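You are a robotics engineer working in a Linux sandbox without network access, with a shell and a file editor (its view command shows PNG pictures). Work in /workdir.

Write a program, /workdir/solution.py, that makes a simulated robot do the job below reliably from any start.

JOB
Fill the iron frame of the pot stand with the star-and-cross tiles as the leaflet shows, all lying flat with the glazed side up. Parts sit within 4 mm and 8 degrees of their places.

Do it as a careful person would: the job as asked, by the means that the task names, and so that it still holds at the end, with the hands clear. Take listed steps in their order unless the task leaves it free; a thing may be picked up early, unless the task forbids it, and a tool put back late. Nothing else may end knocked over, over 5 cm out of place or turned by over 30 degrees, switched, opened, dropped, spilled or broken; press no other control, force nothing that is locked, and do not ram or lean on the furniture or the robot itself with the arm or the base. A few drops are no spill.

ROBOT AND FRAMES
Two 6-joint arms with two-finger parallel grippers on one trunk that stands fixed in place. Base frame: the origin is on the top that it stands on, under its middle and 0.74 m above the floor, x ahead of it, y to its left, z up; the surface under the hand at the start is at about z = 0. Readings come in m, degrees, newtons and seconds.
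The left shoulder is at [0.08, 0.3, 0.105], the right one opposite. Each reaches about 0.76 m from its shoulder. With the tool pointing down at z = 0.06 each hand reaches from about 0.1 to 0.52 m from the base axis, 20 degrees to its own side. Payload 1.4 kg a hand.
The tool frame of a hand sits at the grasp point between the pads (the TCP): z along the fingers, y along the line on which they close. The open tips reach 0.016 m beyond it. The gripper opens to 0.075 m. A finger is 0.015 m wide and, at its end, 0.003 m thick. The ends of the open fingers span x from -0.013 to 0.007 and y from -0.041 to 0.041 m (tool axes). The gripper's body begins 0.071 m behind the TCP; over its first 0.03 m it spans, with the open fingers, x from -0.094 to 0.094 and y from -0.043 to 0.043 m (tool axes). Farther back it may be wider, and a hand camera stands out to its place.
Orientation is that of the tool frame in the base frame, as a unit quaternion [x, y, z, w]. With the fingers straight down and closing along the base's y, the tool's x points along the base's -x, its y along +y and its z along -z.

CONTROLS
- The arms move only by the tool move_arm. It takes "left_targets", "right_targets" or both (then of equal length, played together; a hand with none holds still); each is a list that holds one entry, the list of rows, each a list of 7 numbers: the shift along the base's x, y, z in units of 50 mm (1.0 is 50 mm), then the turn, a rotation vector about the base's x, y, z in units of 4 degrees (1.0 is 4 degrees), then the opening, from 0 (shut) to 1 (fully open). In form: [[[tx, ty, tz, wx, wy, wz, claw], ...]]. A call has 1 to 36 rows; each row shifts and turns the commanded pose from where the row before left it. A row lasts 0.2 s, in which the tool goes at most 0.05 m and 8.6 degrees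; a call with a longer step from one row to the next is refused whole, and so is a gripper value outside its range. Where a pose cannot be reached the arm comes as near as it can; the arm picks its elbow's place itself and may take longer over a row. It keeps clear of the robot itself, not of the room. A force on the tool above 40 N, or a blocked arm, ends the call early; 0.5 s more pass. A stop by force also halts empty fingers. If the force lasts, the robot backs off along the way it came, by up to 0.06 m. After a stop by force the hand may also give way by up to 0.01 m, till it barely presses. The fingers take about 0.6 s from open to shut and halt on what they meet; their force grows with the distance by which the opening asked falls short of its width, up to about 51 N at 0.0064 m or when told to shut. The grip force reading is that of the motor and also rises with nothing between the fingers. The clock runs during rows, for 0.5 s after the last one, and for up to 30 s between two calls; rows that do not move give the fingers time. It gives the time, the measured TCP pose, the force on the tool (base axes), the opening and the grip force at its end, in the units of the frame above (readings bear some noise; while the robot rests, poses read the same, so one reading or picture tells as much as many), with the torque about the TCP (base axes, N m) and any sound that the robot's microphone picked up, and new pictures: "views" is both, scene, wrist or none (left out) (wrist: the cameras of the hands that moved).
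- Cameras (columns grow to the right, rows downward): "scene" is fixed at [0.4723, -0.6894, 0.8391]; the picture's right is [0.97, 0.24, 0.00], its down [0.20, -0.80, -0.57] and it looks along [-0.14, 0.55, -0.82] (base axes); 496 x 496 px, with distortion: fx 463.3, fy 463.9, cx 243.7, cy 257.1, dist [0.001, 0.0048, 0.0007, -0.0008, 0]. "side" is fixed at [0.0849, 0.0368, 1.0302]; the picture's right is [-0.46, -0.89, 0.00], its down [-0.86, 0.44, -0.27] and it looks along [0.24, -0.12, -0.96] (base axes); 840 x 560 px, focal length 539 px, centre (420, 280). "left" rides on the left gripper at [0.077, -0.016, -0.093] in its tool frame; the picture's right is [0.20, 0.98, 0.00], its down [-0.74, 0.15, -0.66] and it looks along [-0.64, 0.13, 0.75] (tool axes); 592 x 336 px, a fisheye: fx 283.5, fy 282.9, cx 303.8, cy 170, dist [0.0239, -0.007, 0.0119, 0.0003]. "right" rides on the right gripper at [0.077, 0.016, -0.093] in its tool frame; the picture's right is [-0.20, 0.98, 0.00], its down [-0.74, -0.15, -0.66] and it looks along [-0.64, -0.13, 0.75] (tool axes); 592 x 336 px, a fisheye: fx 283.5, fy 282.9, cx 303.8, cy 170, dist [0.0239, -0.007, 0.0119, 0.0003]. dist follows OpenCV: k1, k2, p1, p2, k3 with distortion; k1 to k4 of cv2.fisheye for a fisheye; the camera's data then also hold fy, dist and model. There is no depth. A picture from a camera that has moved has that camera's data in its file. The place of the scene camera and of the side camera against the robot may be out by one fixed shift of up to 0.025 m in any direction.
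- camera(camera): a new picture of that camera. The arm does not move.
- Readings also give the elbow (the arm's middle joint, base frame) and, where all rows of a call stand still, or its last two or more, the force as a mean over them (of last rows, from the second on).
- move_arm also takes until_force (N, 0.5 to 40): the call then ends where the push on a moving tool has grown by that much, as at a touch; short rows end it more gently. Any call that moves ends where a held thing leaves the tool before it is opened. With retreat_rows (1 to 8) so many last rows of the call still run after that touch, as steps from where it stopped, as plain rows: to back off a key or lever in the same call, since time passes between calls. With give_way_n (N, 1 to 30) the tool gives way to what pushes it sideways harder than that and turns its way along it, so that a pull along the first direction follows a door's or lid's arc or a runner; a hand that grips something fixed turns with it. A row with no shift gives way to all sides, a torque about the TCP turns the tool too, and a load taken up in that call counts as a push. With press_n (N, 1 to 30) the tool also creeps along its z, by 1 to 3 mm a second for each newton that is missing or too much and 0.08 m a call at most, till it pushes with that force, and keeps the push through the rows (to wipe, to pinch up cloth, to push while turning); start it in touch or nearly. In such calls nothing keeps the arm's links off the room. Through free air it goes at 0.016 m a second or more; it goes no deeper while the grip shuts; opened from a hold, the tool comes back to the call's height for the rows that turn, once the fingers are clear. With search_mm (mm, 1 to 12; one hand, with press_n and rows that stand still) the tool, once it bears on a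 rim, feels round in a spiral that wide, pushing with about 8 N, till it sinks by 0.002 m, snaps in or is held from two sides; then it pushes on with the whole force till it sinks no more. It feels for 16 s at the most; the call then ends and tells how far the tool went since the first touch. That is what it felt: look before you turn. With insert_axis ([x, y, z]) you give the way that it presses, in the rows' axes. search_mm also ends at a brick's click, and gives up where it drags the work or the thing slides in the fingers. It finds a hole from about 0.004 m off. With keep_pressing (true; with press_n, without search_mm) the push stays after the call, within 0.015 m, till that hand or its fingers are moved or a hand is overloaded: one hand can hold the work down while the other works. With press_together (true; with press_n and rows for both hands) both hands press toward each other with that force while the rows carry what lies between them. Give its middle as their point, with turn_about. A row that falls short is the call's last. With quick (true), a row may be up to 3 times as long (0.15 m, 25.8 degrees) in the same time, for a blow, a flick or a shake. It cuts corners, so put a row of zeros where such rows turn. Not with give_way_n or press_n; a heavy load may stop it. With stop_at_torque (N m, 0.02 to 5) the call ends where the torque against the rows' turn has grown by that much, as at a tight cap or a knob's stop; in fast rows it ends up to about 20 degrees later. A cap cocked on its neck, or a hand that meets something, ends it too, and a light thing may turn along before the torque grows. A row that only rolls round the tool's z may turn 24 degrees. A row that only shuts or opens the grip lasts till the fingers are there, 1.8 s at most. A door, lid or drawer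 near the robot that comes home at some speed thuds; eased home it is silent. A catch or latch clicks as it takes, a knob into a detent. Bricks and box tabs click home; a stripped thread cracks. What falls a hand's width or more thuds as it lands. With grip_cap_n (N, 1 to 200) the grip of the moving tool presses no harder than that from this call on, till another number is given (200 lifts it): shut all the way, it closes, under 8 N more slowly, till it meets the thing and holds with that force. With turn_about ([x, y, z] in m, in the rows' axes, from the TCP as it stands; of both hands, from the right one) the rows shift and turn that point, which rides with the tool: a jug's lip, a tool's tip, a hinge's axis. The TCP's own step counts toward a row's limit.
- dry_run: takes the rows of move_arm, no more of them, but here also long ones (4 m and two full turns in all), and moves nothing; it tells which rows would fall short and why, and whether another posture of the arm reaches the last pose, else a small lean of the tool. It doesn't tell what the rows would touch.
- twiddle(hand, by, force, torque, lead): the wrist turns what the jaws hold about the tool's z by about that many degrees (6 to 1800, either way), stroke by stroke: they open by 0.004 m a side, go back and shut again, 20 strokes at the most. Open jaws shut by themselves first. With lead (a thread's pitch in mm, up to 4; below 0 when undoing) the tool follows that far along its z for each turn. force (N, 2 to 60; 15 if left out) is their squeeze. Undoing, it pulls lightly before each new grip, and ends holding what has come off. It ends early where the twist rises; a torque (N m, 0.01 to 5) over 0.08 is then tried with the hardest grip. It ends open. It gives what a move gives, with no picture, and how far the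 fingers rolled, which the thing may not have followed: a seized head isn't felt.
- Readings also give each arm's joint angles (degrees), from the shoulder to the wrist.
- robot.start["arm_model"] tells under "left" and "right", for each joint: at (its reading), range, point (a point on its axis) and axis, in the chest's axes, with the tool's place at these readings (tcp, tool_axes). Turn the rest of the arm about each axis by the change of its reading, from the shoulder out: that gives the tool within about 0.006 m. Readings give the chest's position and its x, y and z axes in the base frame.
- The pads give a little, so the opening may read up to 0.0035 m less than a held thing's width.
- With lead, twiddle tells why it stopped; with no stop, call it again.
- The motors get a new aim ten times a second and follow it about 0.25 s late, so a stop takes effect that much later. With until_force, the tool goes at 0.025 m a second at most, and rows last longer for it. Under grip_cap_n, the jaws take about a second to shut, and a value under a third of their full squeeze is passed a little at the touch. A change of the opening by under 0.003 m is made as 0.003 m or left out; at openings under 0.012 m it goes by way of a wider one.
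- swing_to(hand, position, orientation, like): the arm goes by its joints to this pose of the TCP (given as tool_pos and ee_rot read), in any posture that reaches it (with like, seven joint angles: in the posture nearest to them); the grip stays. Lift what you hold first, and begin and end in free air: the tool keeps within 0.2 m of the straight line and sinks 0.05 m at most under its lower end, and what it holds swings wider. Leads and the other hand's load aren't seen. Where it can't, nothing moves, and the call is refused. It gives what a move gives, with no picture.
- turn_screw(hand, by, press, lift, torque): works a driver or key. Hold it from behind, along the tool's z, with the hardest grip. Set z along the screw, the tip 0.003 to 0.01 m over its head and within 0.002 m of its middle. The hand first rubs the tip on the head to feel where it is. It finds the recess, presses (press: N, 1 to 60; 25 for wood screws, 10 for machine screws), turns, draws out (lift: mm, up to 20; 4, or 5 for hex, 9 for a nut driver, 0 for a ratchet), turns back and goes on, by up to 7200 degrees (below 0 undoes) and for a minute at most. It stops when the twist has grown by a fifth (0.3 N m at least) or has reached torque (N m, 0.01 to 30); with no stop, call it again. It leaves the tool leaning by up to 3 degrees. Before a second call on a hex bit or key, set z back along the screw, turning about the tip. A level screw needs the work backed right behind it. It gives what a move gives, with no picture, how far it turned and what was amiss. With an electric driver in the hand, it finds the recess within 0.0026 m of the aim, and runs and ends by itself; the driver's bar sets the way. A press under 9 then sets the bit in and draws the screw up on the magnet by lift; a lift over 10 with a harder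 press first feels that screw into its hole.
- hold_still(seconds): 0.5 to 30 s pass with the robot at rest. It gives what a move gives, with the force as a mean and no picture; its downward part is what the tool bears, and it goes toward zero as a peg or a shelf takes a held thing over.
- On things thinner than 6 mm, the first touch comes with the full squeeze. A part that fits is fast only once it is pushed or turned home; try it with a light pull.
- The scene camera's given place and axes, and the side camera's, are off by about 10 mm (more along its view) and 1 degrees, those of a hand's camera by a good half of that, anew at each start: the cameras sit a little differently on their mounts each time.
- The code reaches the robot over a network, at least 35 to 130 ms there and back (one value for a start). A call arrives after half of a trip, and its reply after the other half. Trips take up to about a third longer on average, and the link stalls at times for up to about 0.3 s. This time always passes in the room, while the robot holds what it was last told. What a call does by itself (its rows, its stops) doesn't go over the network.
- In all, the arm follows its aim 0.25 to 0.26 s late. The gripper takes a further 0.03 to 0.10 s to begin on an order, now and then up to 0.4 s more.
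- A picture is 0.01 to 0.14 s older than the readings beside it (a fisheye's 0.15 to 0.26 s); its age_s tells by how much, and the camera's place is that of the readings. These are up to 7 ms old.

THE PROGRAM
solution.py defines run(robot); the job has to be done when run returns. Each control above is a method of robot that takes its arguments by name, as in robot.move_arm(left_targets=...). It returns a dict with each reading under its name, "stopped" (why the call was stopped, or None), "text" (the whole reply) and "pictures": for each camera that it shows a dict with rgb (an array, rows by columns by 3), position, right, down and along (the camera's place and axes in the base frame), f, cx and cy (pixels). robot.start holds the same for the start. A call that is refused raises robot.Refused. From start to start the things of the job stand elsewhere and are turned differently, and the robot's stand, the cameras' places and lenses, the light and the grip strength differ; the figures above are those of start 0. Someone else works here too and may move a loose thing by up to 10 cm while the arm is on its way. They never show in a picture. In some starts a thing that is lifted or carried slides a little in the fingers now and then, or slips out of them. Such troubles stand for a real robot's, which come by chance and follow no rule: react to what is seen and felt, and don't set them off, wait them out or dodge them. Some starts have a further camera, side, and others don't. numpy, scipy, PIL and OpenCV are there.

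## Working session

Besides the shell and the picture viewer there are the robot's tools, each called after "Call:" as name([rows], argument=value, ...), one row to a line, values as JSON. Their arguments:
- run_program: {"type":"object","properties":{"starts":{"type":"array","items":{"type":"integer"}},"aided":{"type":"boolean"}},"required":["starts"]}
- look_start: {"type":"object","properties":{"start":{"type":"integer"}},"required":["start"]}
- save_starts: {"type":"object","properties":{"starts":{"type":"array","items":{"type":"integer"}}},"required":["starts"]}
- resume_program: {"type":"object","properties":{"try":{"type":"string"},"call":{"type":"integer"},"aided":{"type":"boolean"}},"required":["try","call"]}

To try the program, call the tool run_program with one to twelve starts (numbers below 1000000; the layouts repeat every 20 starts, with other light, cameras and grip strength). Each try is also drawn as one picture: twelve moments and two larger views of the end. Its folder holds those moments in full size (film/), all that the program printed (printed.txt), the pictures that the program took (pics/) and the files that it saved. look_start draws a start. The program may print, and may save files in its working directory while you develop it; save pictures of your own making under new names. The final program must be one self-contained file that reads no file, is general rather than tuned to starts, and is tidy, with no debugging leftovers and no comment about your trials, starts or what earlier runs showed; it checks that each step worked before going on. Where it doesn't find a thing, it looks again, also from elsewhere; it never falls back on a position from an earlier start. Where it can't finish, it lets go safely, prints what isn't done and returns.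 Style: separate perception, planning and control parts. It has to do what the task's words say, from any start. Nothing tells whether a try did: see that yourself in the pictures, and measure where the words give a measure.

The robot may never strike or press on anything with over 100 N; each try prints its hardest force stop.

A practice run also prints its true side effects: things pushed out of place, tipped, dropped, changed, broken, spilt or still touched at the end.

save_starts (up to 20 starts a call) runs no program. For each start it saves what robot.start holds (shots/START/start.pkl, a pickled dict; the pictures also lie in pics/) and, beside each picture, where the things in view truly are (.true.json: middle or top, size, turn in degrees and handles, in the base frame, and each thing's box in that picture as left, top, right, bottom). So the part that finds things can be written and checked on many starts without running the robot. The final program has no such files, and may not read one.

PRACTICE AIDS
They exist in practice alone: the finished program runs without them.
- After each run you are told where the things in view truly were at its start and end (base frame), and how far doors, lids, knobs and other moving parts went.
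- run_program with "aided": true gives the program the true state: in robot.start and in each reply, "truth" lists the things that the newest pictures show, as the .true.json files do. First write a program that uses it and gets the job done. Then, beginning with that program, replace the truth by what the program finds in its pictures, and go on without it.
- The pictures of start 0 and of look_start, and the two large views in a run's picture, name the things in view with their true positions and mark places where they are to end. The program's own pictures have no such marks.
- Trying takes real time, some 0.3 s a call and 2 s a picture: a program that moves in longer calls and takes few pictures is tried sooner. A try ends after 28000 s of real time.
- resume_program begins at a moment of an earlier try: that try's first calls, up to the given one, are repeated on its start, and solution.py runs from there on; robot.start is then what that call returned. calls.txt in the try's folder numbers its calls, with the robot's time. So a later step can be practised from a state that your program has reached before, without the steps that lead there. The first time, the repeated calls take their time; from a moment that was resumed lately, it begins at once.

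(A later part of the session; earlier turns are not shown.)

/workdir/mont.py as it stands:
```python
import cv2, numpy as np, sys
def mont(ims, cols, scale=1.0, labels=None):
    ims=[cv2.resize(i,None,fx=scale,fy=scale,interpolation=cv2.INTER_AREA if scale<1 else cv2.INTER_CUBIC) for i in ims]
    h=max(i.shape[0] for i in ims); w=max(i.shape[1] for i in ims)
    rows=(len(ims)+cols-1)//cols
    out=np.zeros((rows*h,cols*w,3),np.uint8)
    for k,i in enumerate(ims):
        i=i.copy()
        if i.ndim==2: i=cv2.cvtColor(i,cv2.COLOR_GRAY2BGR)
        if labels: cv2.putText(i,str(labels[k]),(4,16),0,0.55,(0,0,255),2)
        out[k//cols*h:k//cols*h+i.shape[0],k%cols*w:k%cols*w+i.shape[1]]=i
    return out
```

View /workdir/v/a.png

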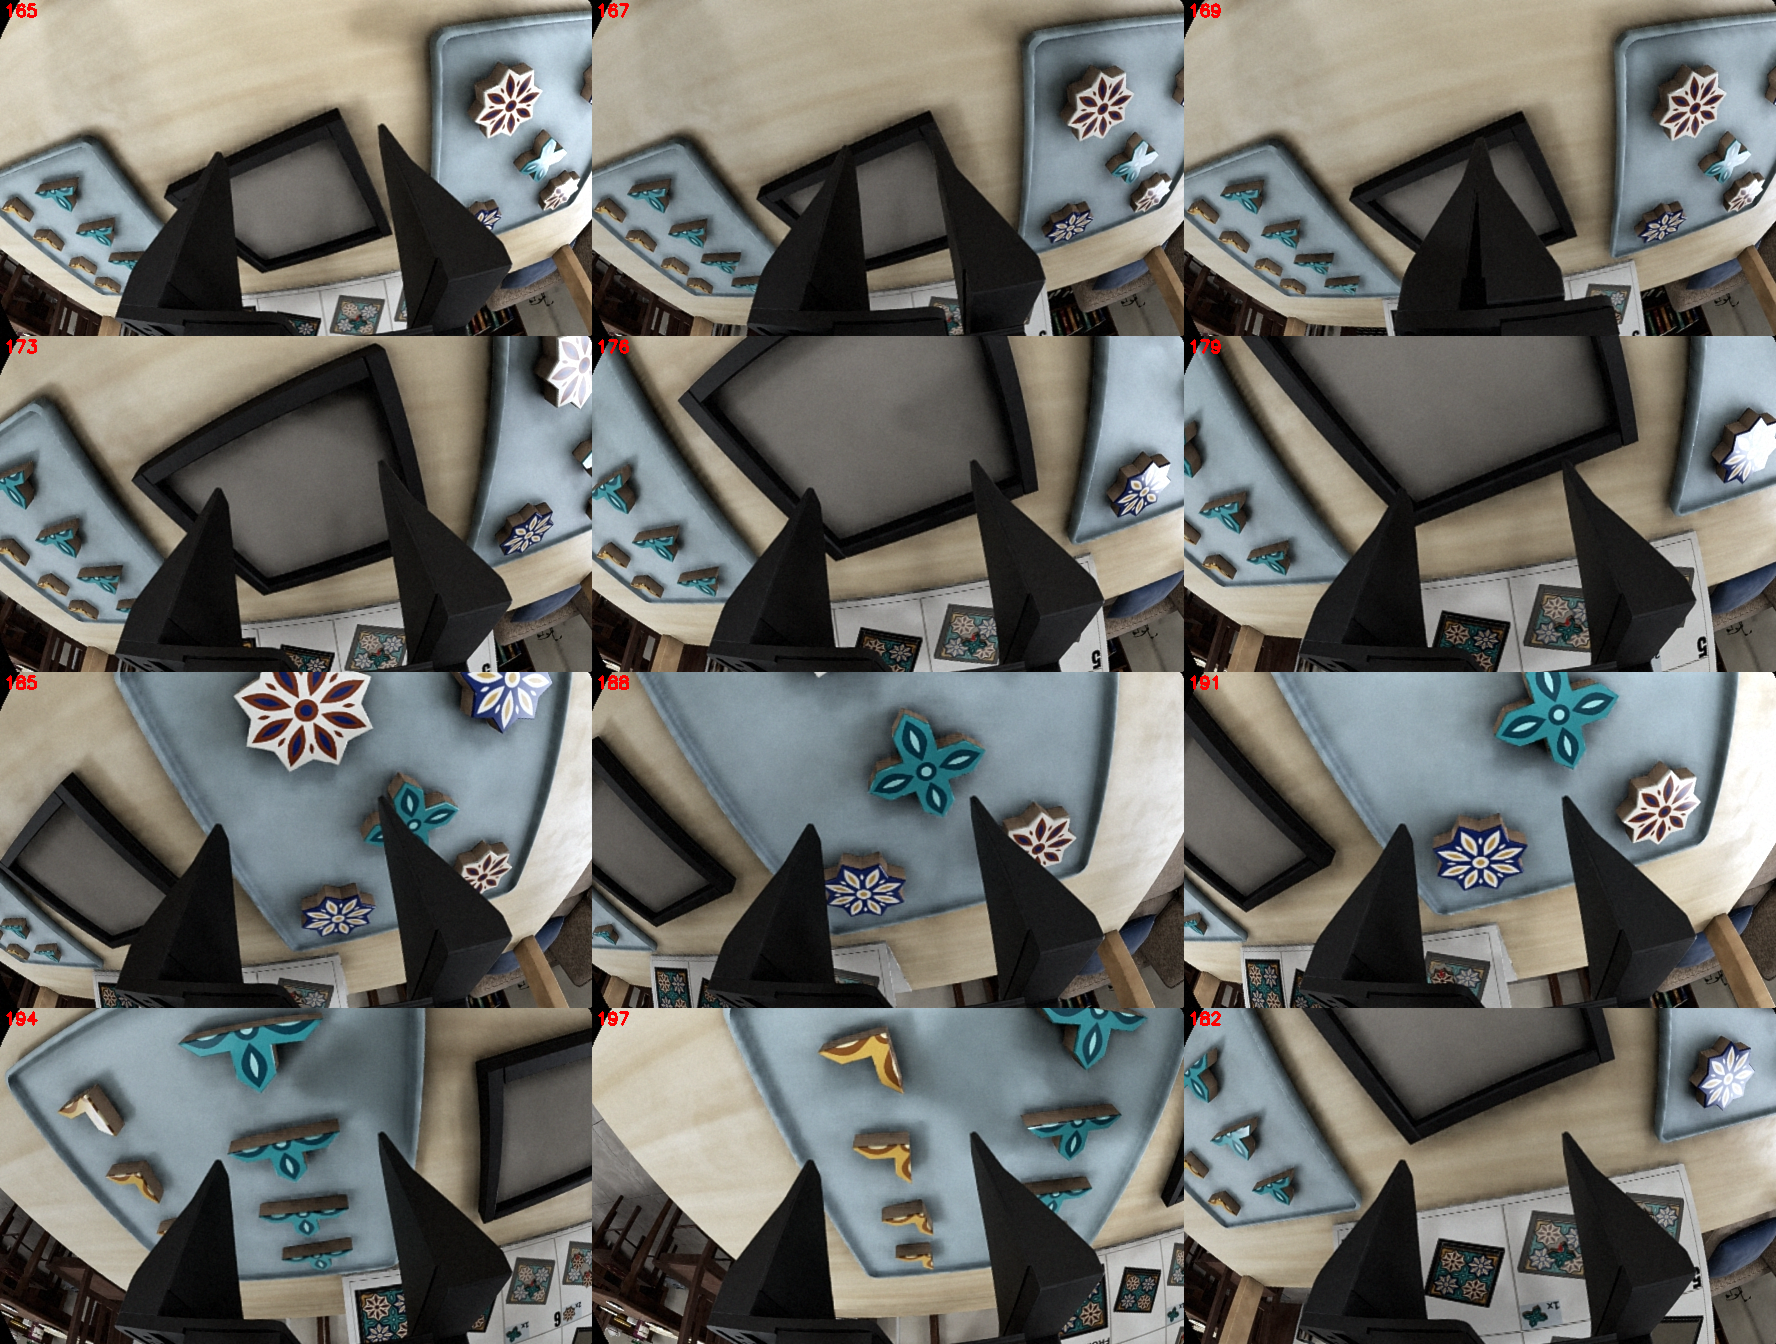

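```bash
cd /workdir; python3 -c "
from mont import *
import pickle
from scipy.spatial.transform import Rotation as Rot
np.set_printoptions(precision=2,suppress=True,linewidth=200)
st,L=pickle.load(open('runs/003_start1/log.pkl','rb'))
d={i:e['rep']['pictures']['right']['rgb'][...,::-1] for i,e in enumerate(L) if 'right' in e['rep']['pictures']}
def c(i,x,y,g=1): 
    a=d[i][y:y+130,x:x+160]
    return (255*(a/255.)**g).astype(np.uint8)
cv2.imwrite('v/a.png',mont([c(185,225,0),c(188,255,30),c(191,215,120),c(194,170,0),c(197,200,0),c(173,260,0,0.5)],3,3.8))
g=lambda i:(255*np.clip(d[i][90:,100:540]/90.,0,1)**0.8).astype(np.uint8)
cv2.imwrite('v/b.png',mont([g(185),g(167),g(168),g(169)],2,2))
m=st['arm_model']['right']
def fk(q):
    R=np.eye(3);t=np.zeros(3)
    for j in (0,1,3,4,5,6):
        Rj=Rot.from_rotvec(np.array(m['axis'][j])*np.radians(q[j]-m['at'][j])).as_matrix(); p=np.array(m['point'][j])
        t=t+R@(p-Rj@p); R=R@Rj
    return R@np.array(m['tcp'])+t+[0,0,0.105],R@np.array(m['tool_axes']).T
for i in (0,2,5,164,173,182,185,190,194,197):
    r=L[i]['rep'];p,R=fk(r['right_joint angles'])
    print(i,(p-r['right_tool_pos'])*1000,Rot.from_matrix(R@Rot.from_quat(r['right_ee_rot']).as_matrix().T).as_rotvec(degrees=True))
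    if 'right' in r['pictures']:
        P=r['pictures']['right'];Rc=np.c_[P['right'],P['down'],P['along']];Rt=Rot.from_quat(r['right_ee_rot']).as_matrix()
        print('   ',Rt.T@(P['position']-r['right_tool_pos'])*1000,Rot.from_matrix(Rt.T@Rc).as_rotvec(degrees=True),P['age_s'])
for s in range(0,20,2):
    r=pickle.load(open(f'shots/{s}/start.pkl','rb'))
    for h in ('left','right'):
        P=r['pictures'][h];Rc=np.c_[P['right'],P['down'],P['along']];Rt=Rot.from_quat(r[h+'_ee_rot']).as_matrix()
        print(s,Rt.T@(P['position']-r[h+'_tool_pos'])*1000,Rot.from_matrix(Rt.T@Rc).as_rotvec(degrees=True),P['f'],P['fy'],P['cx'],P['dist'][0],end=' | ')
    print()
"
```

```text
0 [ 0.22 -0.23 -0.11] [-0.12 -0.01  0.07]
2 [ 0.32 -0.07  0.19] [-0.05 -0.13 -0.03]
5 [0.17 0.09 0.31] [-0.02 -0.03  0.1 ]
    [ 76.59  15.73 -93.1 ] [-29.51 -36.25  96.8 ] 0.221
164 [0.06 0.18 0.07] [ 0.   -0.03 -0.03]
173 [ 0.16 -0.01 -0.13] [ 0.01  0.   -0.1 ]
    [ 76.79  15.83 -93.09] [-29.53 -36.21  96.89] 0.209
182 [0.1  0.32 0.37] [ 0.07 -0.09  0.  ]
    [ 76.67  15.84 -92.97] [-29.64 -36.22  96.83] 0.236
185 [ 0.28 -0.15  0.2 ] [ 0.02 -0.07 -0.04]
    [ 77.08  16.01 -93.25] [-29.57 -36.25  96.86] 0.222
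190 [ 0.08 -0.18  0.17] [-0.09 -0.03 -0.14]
194 [-0.05 -0.36  0.22] [ 0.01 -0.11  0.03]
    [ 77.16  15.68 -93.03] [-29.65 -36.24  96.77] 0.231
197 [-0.23  0.18 -0.04] [-0.01  0.08  0.15]
    [ 76.97  15.74 -93.21] [-29.53 -36.22  96.75] 0.229
0 [ 77.94 -16.61 -93.19] [-34.27 -27.89  74.82] 283.5 282.9 303.8 0.0239 | 0 [ 78.07  16.68 -93.13] [-29.3  -36.24  96.87] 283.5 282.9 303.8 0.0239 | 
2 [ 78.42 -16.42 -92.87] [-34.51 -28.04  74.67] 283.5 282.9 303.8 0.0239 | 2 [ 77.58  16.69 -93.02] [-29.55 -36.28  96.87] 283.5 282.9 303.8 0.0239 | 
4 [ 77.65 -16.32 -92.98] [-34.28 -27.99  74.72] 283.5 282.9 303.8 0.0239 | 4 [ 78.33  16.17 -93.13] [-29.5  -36.34  96.78] 283.5 282.9 303.8 0.0239 | 
6 [ 76.57 -15.57 -91.63] [-34.5  -28.02  74.75] 283.5 282.9 303.8 0.0239 | 6 [ 77.48  16.3  -93.33] [-29.58 -36.24  96.91] 283.5 282.9 303.8 0.0239 | 
8 [ 77.96 -16.42 -93.24] [-34.34 -27.94  74.67] 283.5 282.9 303.8 0.0239 | 8 [ 78.07  16.69 -93.16] [-29.51 -36.19  96.78] 283.5 282.9 303.8 0.0239 | 
10 [ 78.03 -15.52 -92.94] [-34.38 -28.02  74.74] 283.5 282.9 303.8 0.0239 | 10 [ 77.42  16.84 -93.09] [-29.53 -36.31  96.78] 283.5 282.9 303.8 0.0239 | 
12 [ 77.54 -15.38 -93.06] [-34.25 -27.86  74.79] 283.5 282.9 303.8 0.0239 | 12 [ 76.83  16.44 -92.85] [-29.45 -36.19  96.98] 283.5 282.9 303.8 0.0239 | 
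14 [ 78.22 -15.84 -93.11] [-34.34 -28.01  74.73] 283.5 282.9 303.8 0.0239 | 14 [ 77.43  16.76 -92.91] [-29.52 -36.26  96.88] 283.5 282.9 303.8 0.0239 | 
16 [ 77.72 -15.23 -93.39] [-34.4  -27.97  74.7 ] 283.5 282.9 303.8 0.0239 | 16 [ 76.97  16.7  -93.08] [-29.55 -36.29  96.78] 283.5 282.9 303.8 0.0239 | 
18 [ 78.05 -16.31 -93.25] [-34.34 -27.99  74.66] 283.5 282.9 303.8 0.0239 | 18 [ 78.07  16.5  -93.1 ] [-29.5  -36.32  96.74] 283.5 282.9 303.8 0.0239 | 
```

View /workdir/v/a.png

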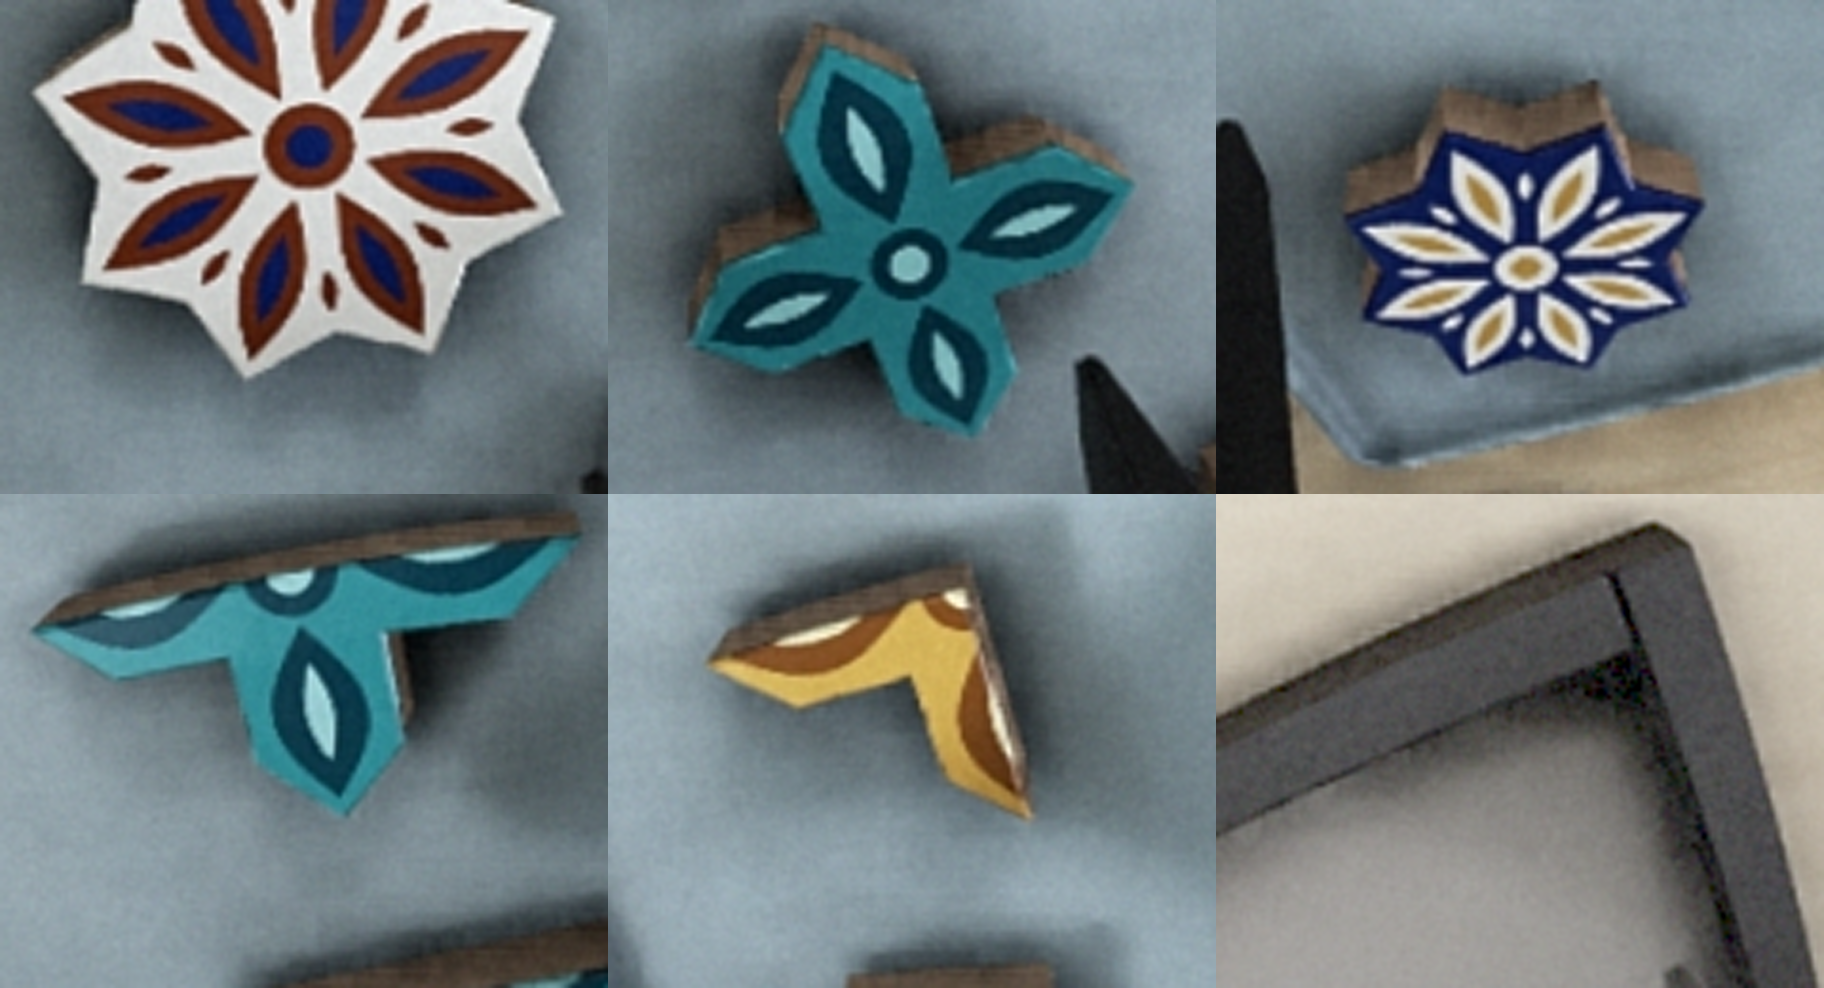

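View /workdir/v/b.png

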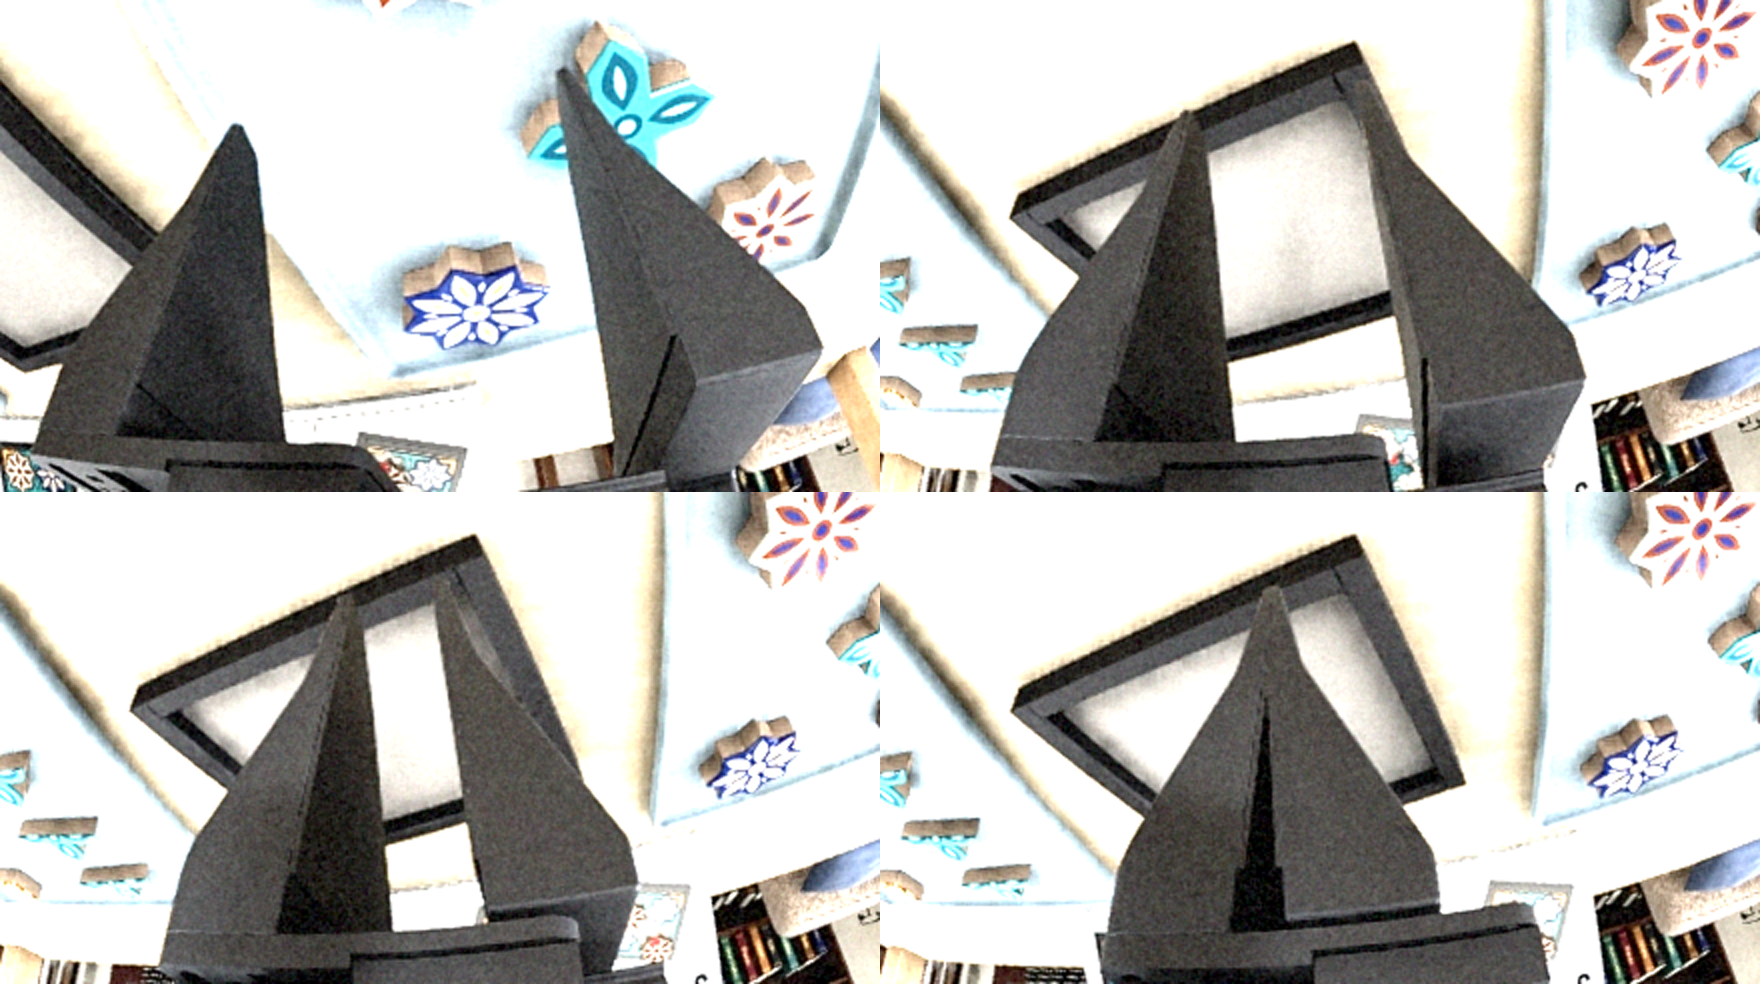

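```bash
cd /workdir; cat > exp/kin.py <<'E'
import numpy as np, pickle, time
from scipy.spatial.transform import Rotation as Rot
def pose(R=np.eye(3), p=(0,0,0)):
    T=np.eye(4); T[:3,:3]=R; T[:3,3]=p; return T
def turn(axis, a):
    a=np.asarray(a,float); c,s=np.cos(a),np.sin(a); R=np.zeros(a.shape+(3,3))
    i=axis; j=(i+1)%3; k=(i+2)%3
    R[...,i,i]=1; R[...,j,j]=c; R[...,k,k]=c; R[...,k,j]=s; R[...,j,k]=-s
    return R
class Chain:
    def __init__(s, model, chest):
        used=[i for i,r in enumerate(model['range']) if r[1]>r[0]]
        s.used=used
        pts=np.array(model['point'])[used]+chest; ax=np.array(model['axis'])[used]
        R=np.array(model['tool_axes']).T; R=Rot.from_matrix(R).as_matrix(); tcp=np.array(model['tcp'])+chest
        centre=pts[5]+ax[5]*((pts[4]-pts[5])@ax[5])
        s.base=np.array([pts[0,0],pts[0,1],pts[1,2]])
        s.shoulder=np.linalg.norm(pts[1]-s.base)
        s.links=np.linalg.norm([pts[2]-pts[1],pts[3]-pts[2],centre-pts[3]],axis=1)
        s.offset=R.T@(tcp-centre)
        a=s.ik(pose(R,tcp))
        side=turn(2,a[0])[:,1]
        own=np.array([[0,0,1],side,side,side,(turn(2,a[0])@turn(1,a[1:4].sum()))[:,0],R[:,2]])
        s.sign=np.sign((own*ax).sum(1))
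        s.zero=a-s.sign*np.radians(model['at'])[used]
        s.limits=np.sort(s.zero[:,None]+s.sign[:,None]*np.radians(model['range'])[used],axis=1)
    def fk(s,a):
        a=np.asarray(a); cum=np.cumsum(a[...,1:4],-1)
        r=s.shoulder+np.sin(cum)@s.links; z=np.cos(cum)@s.links
        R=turn(2,a[...,0])@turn(1,cum[...,2])@turn(0,a[...,4])@turn(2,a[...,5])
        T=np.zeros(a.shape[:-1]+(4,4)); T[...,3,3]=1; T[...,:3,:3]=R
        T[...,:3,3]=s.base+np.stack([r*np.cos(a[...,0]),r*np.sin(a[...,0]),z],-1)+R@s.offset
        return T
    def ik(s,T):
        R=T[...,:3,:3]; c=T[...,:3,3]-R@s.offset-s.base
        a1=np.arctan2(c[...,1],c[...,0]); M=turn(2,-a1)@R
        pitch=np.arctan2(M[...,0,2],M[...,2,2])%(2*np.pi); a5=-np.arcsin(np.clip(M[...,1,2],-1,1)); a6=np.arctan2(M[...,1,0],M[...,1,1])
        l1,l2,l3=s.links
        r=np.hypot(c[...,0],c[...,1])-s.shoulder-l3*np.sin(pitch); z=c[...,2]-l3*np.cos(pitch)
        a3=np.arccos(np.clip((r*r+z*z-l1*l1-l2*l2)/(2*l1*l2),-1,1))
        a2=np.arctan2(r,z)-np.arctan2(l2*np.sin(a3),l1+l2*np.cos(a3))
        return np.stack([a1,a2,a3,pitch-a2-a3,a5,a6],-1)
LOG=[]
def down(x,y,z,yaw=0,tilt=0):
    return pose(turn(2,np.radians(yaw))@turn(1,np.pi-np.radians(tilt)),(x,y,z))
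class Arm:
    def __init__(s,robot,side):
        s.r=robot; s.side=side; s.last=robot.start
        s.ch=Chain(robot.start['arm_model'][side],np.array(robot.start['chest position']))
        s.T=s.read(); s.g=1.0
    def read(s):
        return pose(Rot.from_quat(s.last[s.side+'_ee_rot']).as_matrix(),s.last[s.side+'_tool_pos'])
    def play(s,Ts,g=None,tag='',views='none',**kw):
        g=s.g if g is None else g; rows=[]
        for T in Ts:
            rows.append([float(x) for x in [*(T[:3,3]-s.T[:3,3])/0.05,*Rot.from_matrix(T[:3,:3]@s.T[:3,:3].T).as_rotvec(degrees=True)/4,g]]); s.T=T
        s.g=g
        for i in range(0,len(rows),36):
            s.last=s.r.move_arm(**{s.side+'_targets':[rows[i:i+36]]},views=views if i+36>=len(rows) else 'none',**kw)
        LOG.append(dict(tag=tag,side=s.side,T=s.T.copy(),g=g,rep=s.last,n=len(rows)))
        return s.last
    def line(s,T,step=0.025,rstep=7):
        d=T[:3,3]-s.T[:3,3]; w=Rot.from_matrix(T[:3,:3]@s.T[:3,:3].T).as_rotvec()
        n=int(max(1,np.ceil(np.linalg.norm(d)/step),np.ceil(np.degrees(np.linalg.norm(w))/rstep)))
        return [pose(Rot.from_rotvec(w*k/n).as_matrix()@s.T[:3,:3],s.T[:3,3]+d*k/n) for k in range(1,n+1)]
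    def ok(s,T):
        a=s.ch.ik(T); return np.all(a>s.ch.limits[:,0]+.03) and np.all(a<s.ch.limits[:,1]-.03) and a[2]>.3
    def go(s,T,hold=0,**kw):
        Ts=s.line(T)
        if not all(s.ok(t) for t in Ts): print('unreachable',T[:3,3]); return None
        return s.play(Ts+[T]*hold,**kw)
    def dither(s,T,amps,rep=1):
        a=s.ch.ik(T); out=[]
        for k,A in enumerate(amps): out+= [s.ch.fk(a+np.radians(A)*(-1)**k*np.array([1,1,-1,1,1,1]))]*rep
        return out+[T]
def save(robot):
    pickle.dump((robot.start,LOG),open('log.pkl','wb'))
E
cat > exp/e2.py <<'E'
def run(robot):
    a=Arm(robot,'right'); rng=np.random.default_rng(0)
    fr=[t for t in robot.start['truth'] if 'frame' in t['name']][0]['centre']
    try:
        a.go(down(0.27,-0.4,0.12))
        T0=down(fr[0]-0.01,fr[1],0.07); a.go(T0,hold=2); q0=a.ch.ik(T0)
        for name,amps,rep in (('d1',np.linspace(1.2,0.3,10),1),('d2',np.linspace(0.9,0.3,6),2),('d3',np.linspace(1.6,0.4,6),1)):
            for k in range(10):
                T=T0.copy(); T[:3,3]+=rng.uniform(-.004,.004,3)
                a.play(a.dither(T,amps,rep),tag=name,views='wrist' if name=='d1' and k<6 else 'none')
        for size in (0.3,0.5,0.6,0.7,0.8,1.0,1.5):
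            for sg in (1,-1):
                a.play(a.dither(T0,np.linspace(1.2,0.3,10)),tag='centre')
                T=a.ch.fk(q0+np.radians(size*sg)*np.array([1,1,-1,1,1,1]))
                a.play([T],tag='step'); a.play([T]*3,tag='creep',views='wrist' if size==1.5 else 'none'); a.play([T0],tag='back')
        a.go(down(0.2,-0.33,0.12)); a.go(down(0.2,-0.33,0.08,yaw=-10,tilt=-10),hold=2)
        for g in (1,0.66,0.33,0.0,1):
            a.play([a.T]*5,g=g,views='wrist',tag='grip')
        a.go(down(0.25,-0.33,0.1))
        for x,y,z,yaw,tilt in [(fr[0]-.04,fr[1],.1,0,0),(fr[0],fr[1]+.04,.08,70,0),(fr[0],fr[1]-.04,.08,-70,0),(.3,-.45,.1,-20,0),(.3,-.5,.07,-20,-10),(.38,-.5,.07,-20,10),(.3,-.5,.09,60,0),(.3,-.3,.1,0,0),(.28,-.02,.1,30,0),(.28,0.0,.06,30,0),(.36,0.0,.07,40,15)]:
            a.go(down(x,y,z,yaw,tilt),hold=3,views='wrist',tag='view')
    finally:
        save(robot)
E
cat exp/kin.py exp/e2.py > solution.py; python3 -c "
exec(open('exp/kin.py').read())
st=pickle.load(open('shots/1/start.pkl','rb'))
for h in ('left','right'):
    c=Chain(st['arm_model'][h],np.array(st['chest position'])); print(c.base,c.shoulder,c.links,c.offset,c.sign,np.degrees(c.zero).round(2),np.degrees(c.limits).round().tolist())
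    T=down(.3,-.2,.05,20,10); print(np.abs(c.fk(c.ik(T))-T).max())
"
```

```text
[0.06   0.3001 0.105 ] 0.020000999975001255 [0.2640299  0.25222532 0.07405176] [ 4.40192228e-02 -5.92356463e-06  1.66220034e-01] [-1.  1.  1.  1. -1. -1.] [-0.000e+00 -0.000e+00 -1.376e+01  1.376e+01  9.000e+01 -1.000e-02] [[-173.0, 148.0], [-88.0, 118.0], [-12.0, 161.0], [-74.0, 102.0], [-88.0, 88.0], [-118.0, 118.0]]
0.04302729418494197
[ 0.06   -0.2999  0.105 ] 0.019962464777677134 [0.26404662 0.25222793 0.07400061] [ 4.39901054e-02 -4.17518256e-06  1.66237231e-01] [1. 1. 1. 1. 1. 1.] [ 1.000e-02  1.000e-02 -1.376e+01  1.375e+01 -9.000e+01 -0.000e+00] [[-148.0, 173.0], [-88.0, 118.0], [-12.0, 161.0], [-74.0, 102.0], [-88.0, 88.0], [-118.0, 118.0]]
2.220446049250313e-16
```

Call:
run_program(starts=[2,5,6,14], aided=true)

```text
start 2: the program ran to its end; ended at 207 s after 107 calls; force stops 0; side effects: none; picture: runs/004_start2/film.png
truly, at the start (base frame, m): iron tile frame middle [0.396, -0.223, 0.009], turned -85.0 degrees; teal edge tile middle [0.273, -0.451, 0.014], turned -94.0 degrees; yellow corner tile middle [0.344, -0.574, 0.014], turned -96.0 degrees; cream star tile middle [0.422, 0.118, 0.014], turned -90.0 degrees; teal edge tile middle [0.342, -0.449, 0.014], turned -87.0 degrees; yellow corner tile middle [0.416, -0.57, 0.014], turned -81.0 degrees; yellow corner tile middle [0.482, -0.573, 0.014], turned -90.0 degrees; teal edge tile middle [0.411, -0.451, 0.014], turned -92.0 degrees; blue star tile middle [0.427, -0.022, 0.014], turned -83.0 degrees; blue star tile middle [0.246, 0.112, 0.014], turned -97.0 degrees; teal edge tile middle [0.48, -0.448, 0.014], turned -85.0 degrees; cream star tile middle [0.251, -0.028, 0.014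], turned -76.0 degrees; yellow corner tile middle [0.279, -0.571, 0.014], turned -86.0 degrees; teal cross tile middle [0.337, 0.045, 0.014], turned -83.0 degrees; edge tile tray middle [0.375, -0.5, 0.007], turned -90.0 degrees; star tile tray middle [0.337, 0.045, 0.007], turned -88.0 degrees
truly, at the end (base frame, m): iron tile frame middle [0.396, -0.223, 0.009], turned -85.0 degrees; teal edge tile middle [0.273, -0.451, 0.014], turned -94.0 degrees; yellow corner tile middle [0.344, -0.574, 0.014], turned -96.0 degrees; cream star tile middle [0.422, 0.118, 0.014], turned -90.0 degrees; teal edge tile middle [0.342, -0.449, 0.014], turned -87.0 degrees; yellow corner tile middle [0.416, -0.57, 0.014], turned -81.0 degrees; yellow corner tile middle [0.482, -0.573, 0.014], turned -90.0 degrees; teal edge tile middle [0.411, -0.451, 0.014], turned -92.0 degrees; blue star tile middle [0.427, -0.022, 0.014], turned -83.0 degrees; blue star tile middle [0.246, 0.112, 0.014], turned -97.0 degrees; teal edge tile middle [0.48, -0.448, 0.014], turned -85.0 degrees; cream star tile middle [0.251, -0.028, 0.014], turned -76.0 degrees; yellow corner tile middle [0.279, -0.571, 0.014], turned -86.0 degrees; teal cross tile middle [0.337, 0.045, 0.014], turned -83.0 degrees; star tile tray middle [0.337, 0.045, 0.007], turned -88.0 degrees; pot stand leaflet middle [0.648, -0.215, 0.133], turned -92.0 degrees

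start 5: the program ran to its end; ended at 205 s after 107 calls; force stops 0; side effects: none; picture: runs/004_start5/film.png
truly, at the start (base frame, m): iron tile frame middle [0.388, -0.245, 0.009], turned -87.0 degrees; teal edge tile middle [0.273, -0.451, 0.014], turned -94.0 degrees; yellow corner tile middle [0.344, -0.574, 0.014], turned -96.0 degrees; cream star tile middle [0.399, 0.117, 0.014], turned -80.0 degrees; teal edge tile middle [0.342, -0.449, 0.014], turned -87.0 degrees; yellow corner tile middle [0.416, -0.57, 0.014], turned -81.0 degrees; yellow corner tile middle [0.482, -0.573, 0.014], turned -90.0 degrees; teal edge tile middle [0.411, -0.451, 0.014], turned -92.0 degrees; blue star tile middle [0.428, -0.019, 0.014], turned -73.0 degrees; blue star tile middle [0.227, 0.081, 0.014], turned -87.0 degrees; teal edge tile middle [0.48, -0.448, 0.014], turned -85.0 degrees; cream star tile middle [0.256, -0.056, 0.014], turned -66.0 degrees; yellow corner tile middle [0.279, -0.571, 0.014], turned -86.0 degrees; teal cross tile middle [0.327, 0.031, 0.014], turned -73.0 degrees; edge tile tray middle [0.375, -0.5, 0.007], turned -90.0 degrees; star tile tray middle [0.327, 0.031, 0.007], turned -78.0 degrees
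truly, at the end (base frame, m): iron tile frame middle [0.388, -0.245, 0.009], turned -87.0 degrees; teal edge tile middle [0.273, -0.451, 0.014], turned -94.0 degrees; yellow corner tile middle [0.344, -0.574, 0.014], turned -96.0 degrees; cream star tile middle [0.399, 0.117, 0.014], turned -80.0 degrees; teal edge tile middle [0.342, -0.449, 0.014], turned -87.0 degrees; yellow corner tile middle [0.416, -0.57, 0.014], turned -81.0 degrees; yellow corner tile middle [0.482, -0.573, 0.014], turned -90.0 degrees; teal edge tile middle [0.411, -0.451, 0.014], turned -92.0 degrees; blue star tile middle [0.428, -0.019, 0.014], turned -73.0 degrees; blue star tile middle [0.227, 0.081, 0.014], turned -87.0 degrees; teal edge tile middle [0.48, -0.448, 0.014], turned -85.0 degrees; cream star tile middle [0.256, -0.056, 0.014], turned -66.0 degrees; yellow corner tile middle [0.279, -0.571, 0.014], turned -86.0 degrees; teal cross tile middle [0.327, 0.031, 0.014], turned -73.0 degrees; star tile tray middle [0.327, 0.031, 0.007], turned -78.0 degrees; pot stand leaflet middle [0.647, -0.146, 0.133], turned -91.0 degrees

start 6: the program ran to its end; ended at 207 s after 107 calls; force stops 0; side effects: none; picture: runs/004_start6/film.png
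truly, at the start (base frame, m): iron tile frame middle [0.352, -0.227, 0.009], turned -83.0 degrees; teal edge tile middle [0.273, -0.451, 0.014], turned -94.0 degrees; yellow corner tile middle [0.344, -0.574, 0.014], turned -96.0 degrees; cream star tile middle [0.428, 0.111, 0.014], turned -88.0 degrees; teal edge tile middle [0.342, -0.449, 0.014], turned -87.0 degrees; yellow corner tile middle [0.416, -0.57, 0.014], turned -81.0 degrees; yellow corner tile middle [0.482, -0.573, 0.014], turned -90.0 degrees; teal edge tile middle [0.411, -0.451, 0.014], turned -92.0 degrees; blue star tile middle [0.438, -0.029, 0.014], turned -81.0 degrees; blue star tile middle [0.253, 0.098, 0.014], turned -95.0 degrees; teal edge tile middle [0.48, -0.448, 0.014], turned -85.0 degrees; cream star tile middle [0.263, -0.041, 0.014], turned -74.0 degrees; yellow corner tile middle [0.279, -0.571, 0.014], turned -86.0 degrees; teal cross tile middle [0.346, 0.035, 0.014], turned -81.0 degrees; edge tile tray middle [0.375, -0.5, 0.007], turned -90.0 degrees; star tile tray middle [0.346, 0.035, 0.007], turned -86.0 degrees
truly, at the end (base frame, m): iron tile frame middle [0.352, -0.227, 0.009], turned -83.0 degrees; teal edge tile middle [0.273, -0.451, 0.014], turned -94.0 degrees; yellow corner tile middle [0.344, -0.574, 0.014], turned -96.0 degrees; cream star tile middle [0.428, 0.111, 0.014], turned -88.0 degrees; teal edge tile middle [0.342, -0.449, 0.014], turned -87.0 degrees; yellow corner tile middle [0.416, -0.57, 0.014], turned -81.0 degrees; yellow corner tile middle [0.482, -0.573, 0.014], turned -90.0 degrees; teal edge tile middle [0.411, -0.451, 0.014], turned -92.0 degrees; blue star tile middle [0.438, -0.029, 0.014], turned -81.0 degrees; blue star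 tile middle [0.253, 0.098, 0.014], turned -95.0 degrees; teal edge tile middle [0.48, -0.448, 0.014], turned -85.0 degrees; cream star tile middle [0.263, -0.041, 0.014], turned -74.0 degrees; yellow corner tile middle [0.279, -0.571, 0.014], turned -86.0 degrees; teal cross tile middle [0.346, 0.035, 0.014], turned -81.0 degrees; star tile tray middle [0.346, 0.035, 0.007], turned -86.0 degrees; pot stand leaflet middle [0.653, -0.209, 0.133], turned -90.0 degrees

start 14: the program ran to its end; ended at 213 s after 107 calls; force stops 0; side effects: none; picture: runs/004_start14/film.png
truly, at the start (base frame, m): iron tile frame middle [0.312, -0.21, 0.009], turned -64.0 degrees; teal edge tile middle [0.219, -0.448, 0.014], turned -98.0 degrees; yellow corner tile middle [0.281, -0.576, 0.014], turned -100.0 degrees; cream star tile middle [0.394, 0.131, 0.014], turned -92.0 degrees; teal edge tile middle [0.288, -0.451, 0.014], turned -91.0 degrees; yellow corner tile middle [0.354, -0.576, 0.014], turned -85.0 degrees; yellow corner tile middle [0.419, -0.584, 0.014], turned -94.0 degrees; teal edge tile middle [0.357, -0.457, 0.014], turned -96.0 degrees; blue star tile middle [0.395, -0.009, 0.014], turned -85.0 degrees; blue star tile middle [0.218, 0.131, 0.014], turned -99.0 degrees; teal edge tile middle [0.426, -0.46, 0.014], turned -89.0 degrees; cream star tile middle [0.219, -0.009, 0.014], turned -78.0 degrees; yellow corner tile middle [0.216, -0.568, 0.014], turned -90.0 degrees; teal cross tile middle [0.306, 0.061, 0.014], turned -85.0 degrees; edge tile tray middle [0.318, -0.504, 0.007], turned -94.0 degrees; star tile tray middle [0.306, 0.061, 0.007], turned -90.0 degrees
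truly, at the end (base frame, m): iron tile frame middle [0.312, -0.21, 0.009], turned -64.0 degrees; teal edge tile middle [0.219, -0.448, 0.014], turned -98.0 degrees; yellow corner tile middle [0.281, -0.576, 0.014], turned -100.0 degrees; cream star tile middle [0.394, 0.131, 0.014], turned -92.0 degrees; teal edge tile middle [0.288, -0.451, 0.014], turned -91.0 degrees; yellow corner tile middle [0.354, -0.576, 0.014], turned -85.0 degrees; yellow corner tile middle [0.419, -0.584, 0.014], turned -94.0 degrees; teal edge tile middle [0.357, -0.457, 0.014], turned -96.0 degrees; blue star tile middle [0.395, -0.009, 0.014], turned -85.0 degrees; blue star tile middle [0.218, 0.131, 0.014], turned -99.0 degrees; teal edge tile middle [0.426, -0.46, 0.014], turned -89.0 degrees; cream star tile middle [0.219, -0.009, 0.014], turned -78.0 degrees; yellow corner tile middle [0.216, -0.568, 0.014], turned -90.0 degrees; teal cross tile middle [0.306, 0.061, 0.014], turned -85.0 degrees; star tile tray middle [0.306, 0.061, 0.007], turned -90.0 degrees; pot stand leaflet middle [0.597, -0.22, 0.133], turned -90.0 degrees
```

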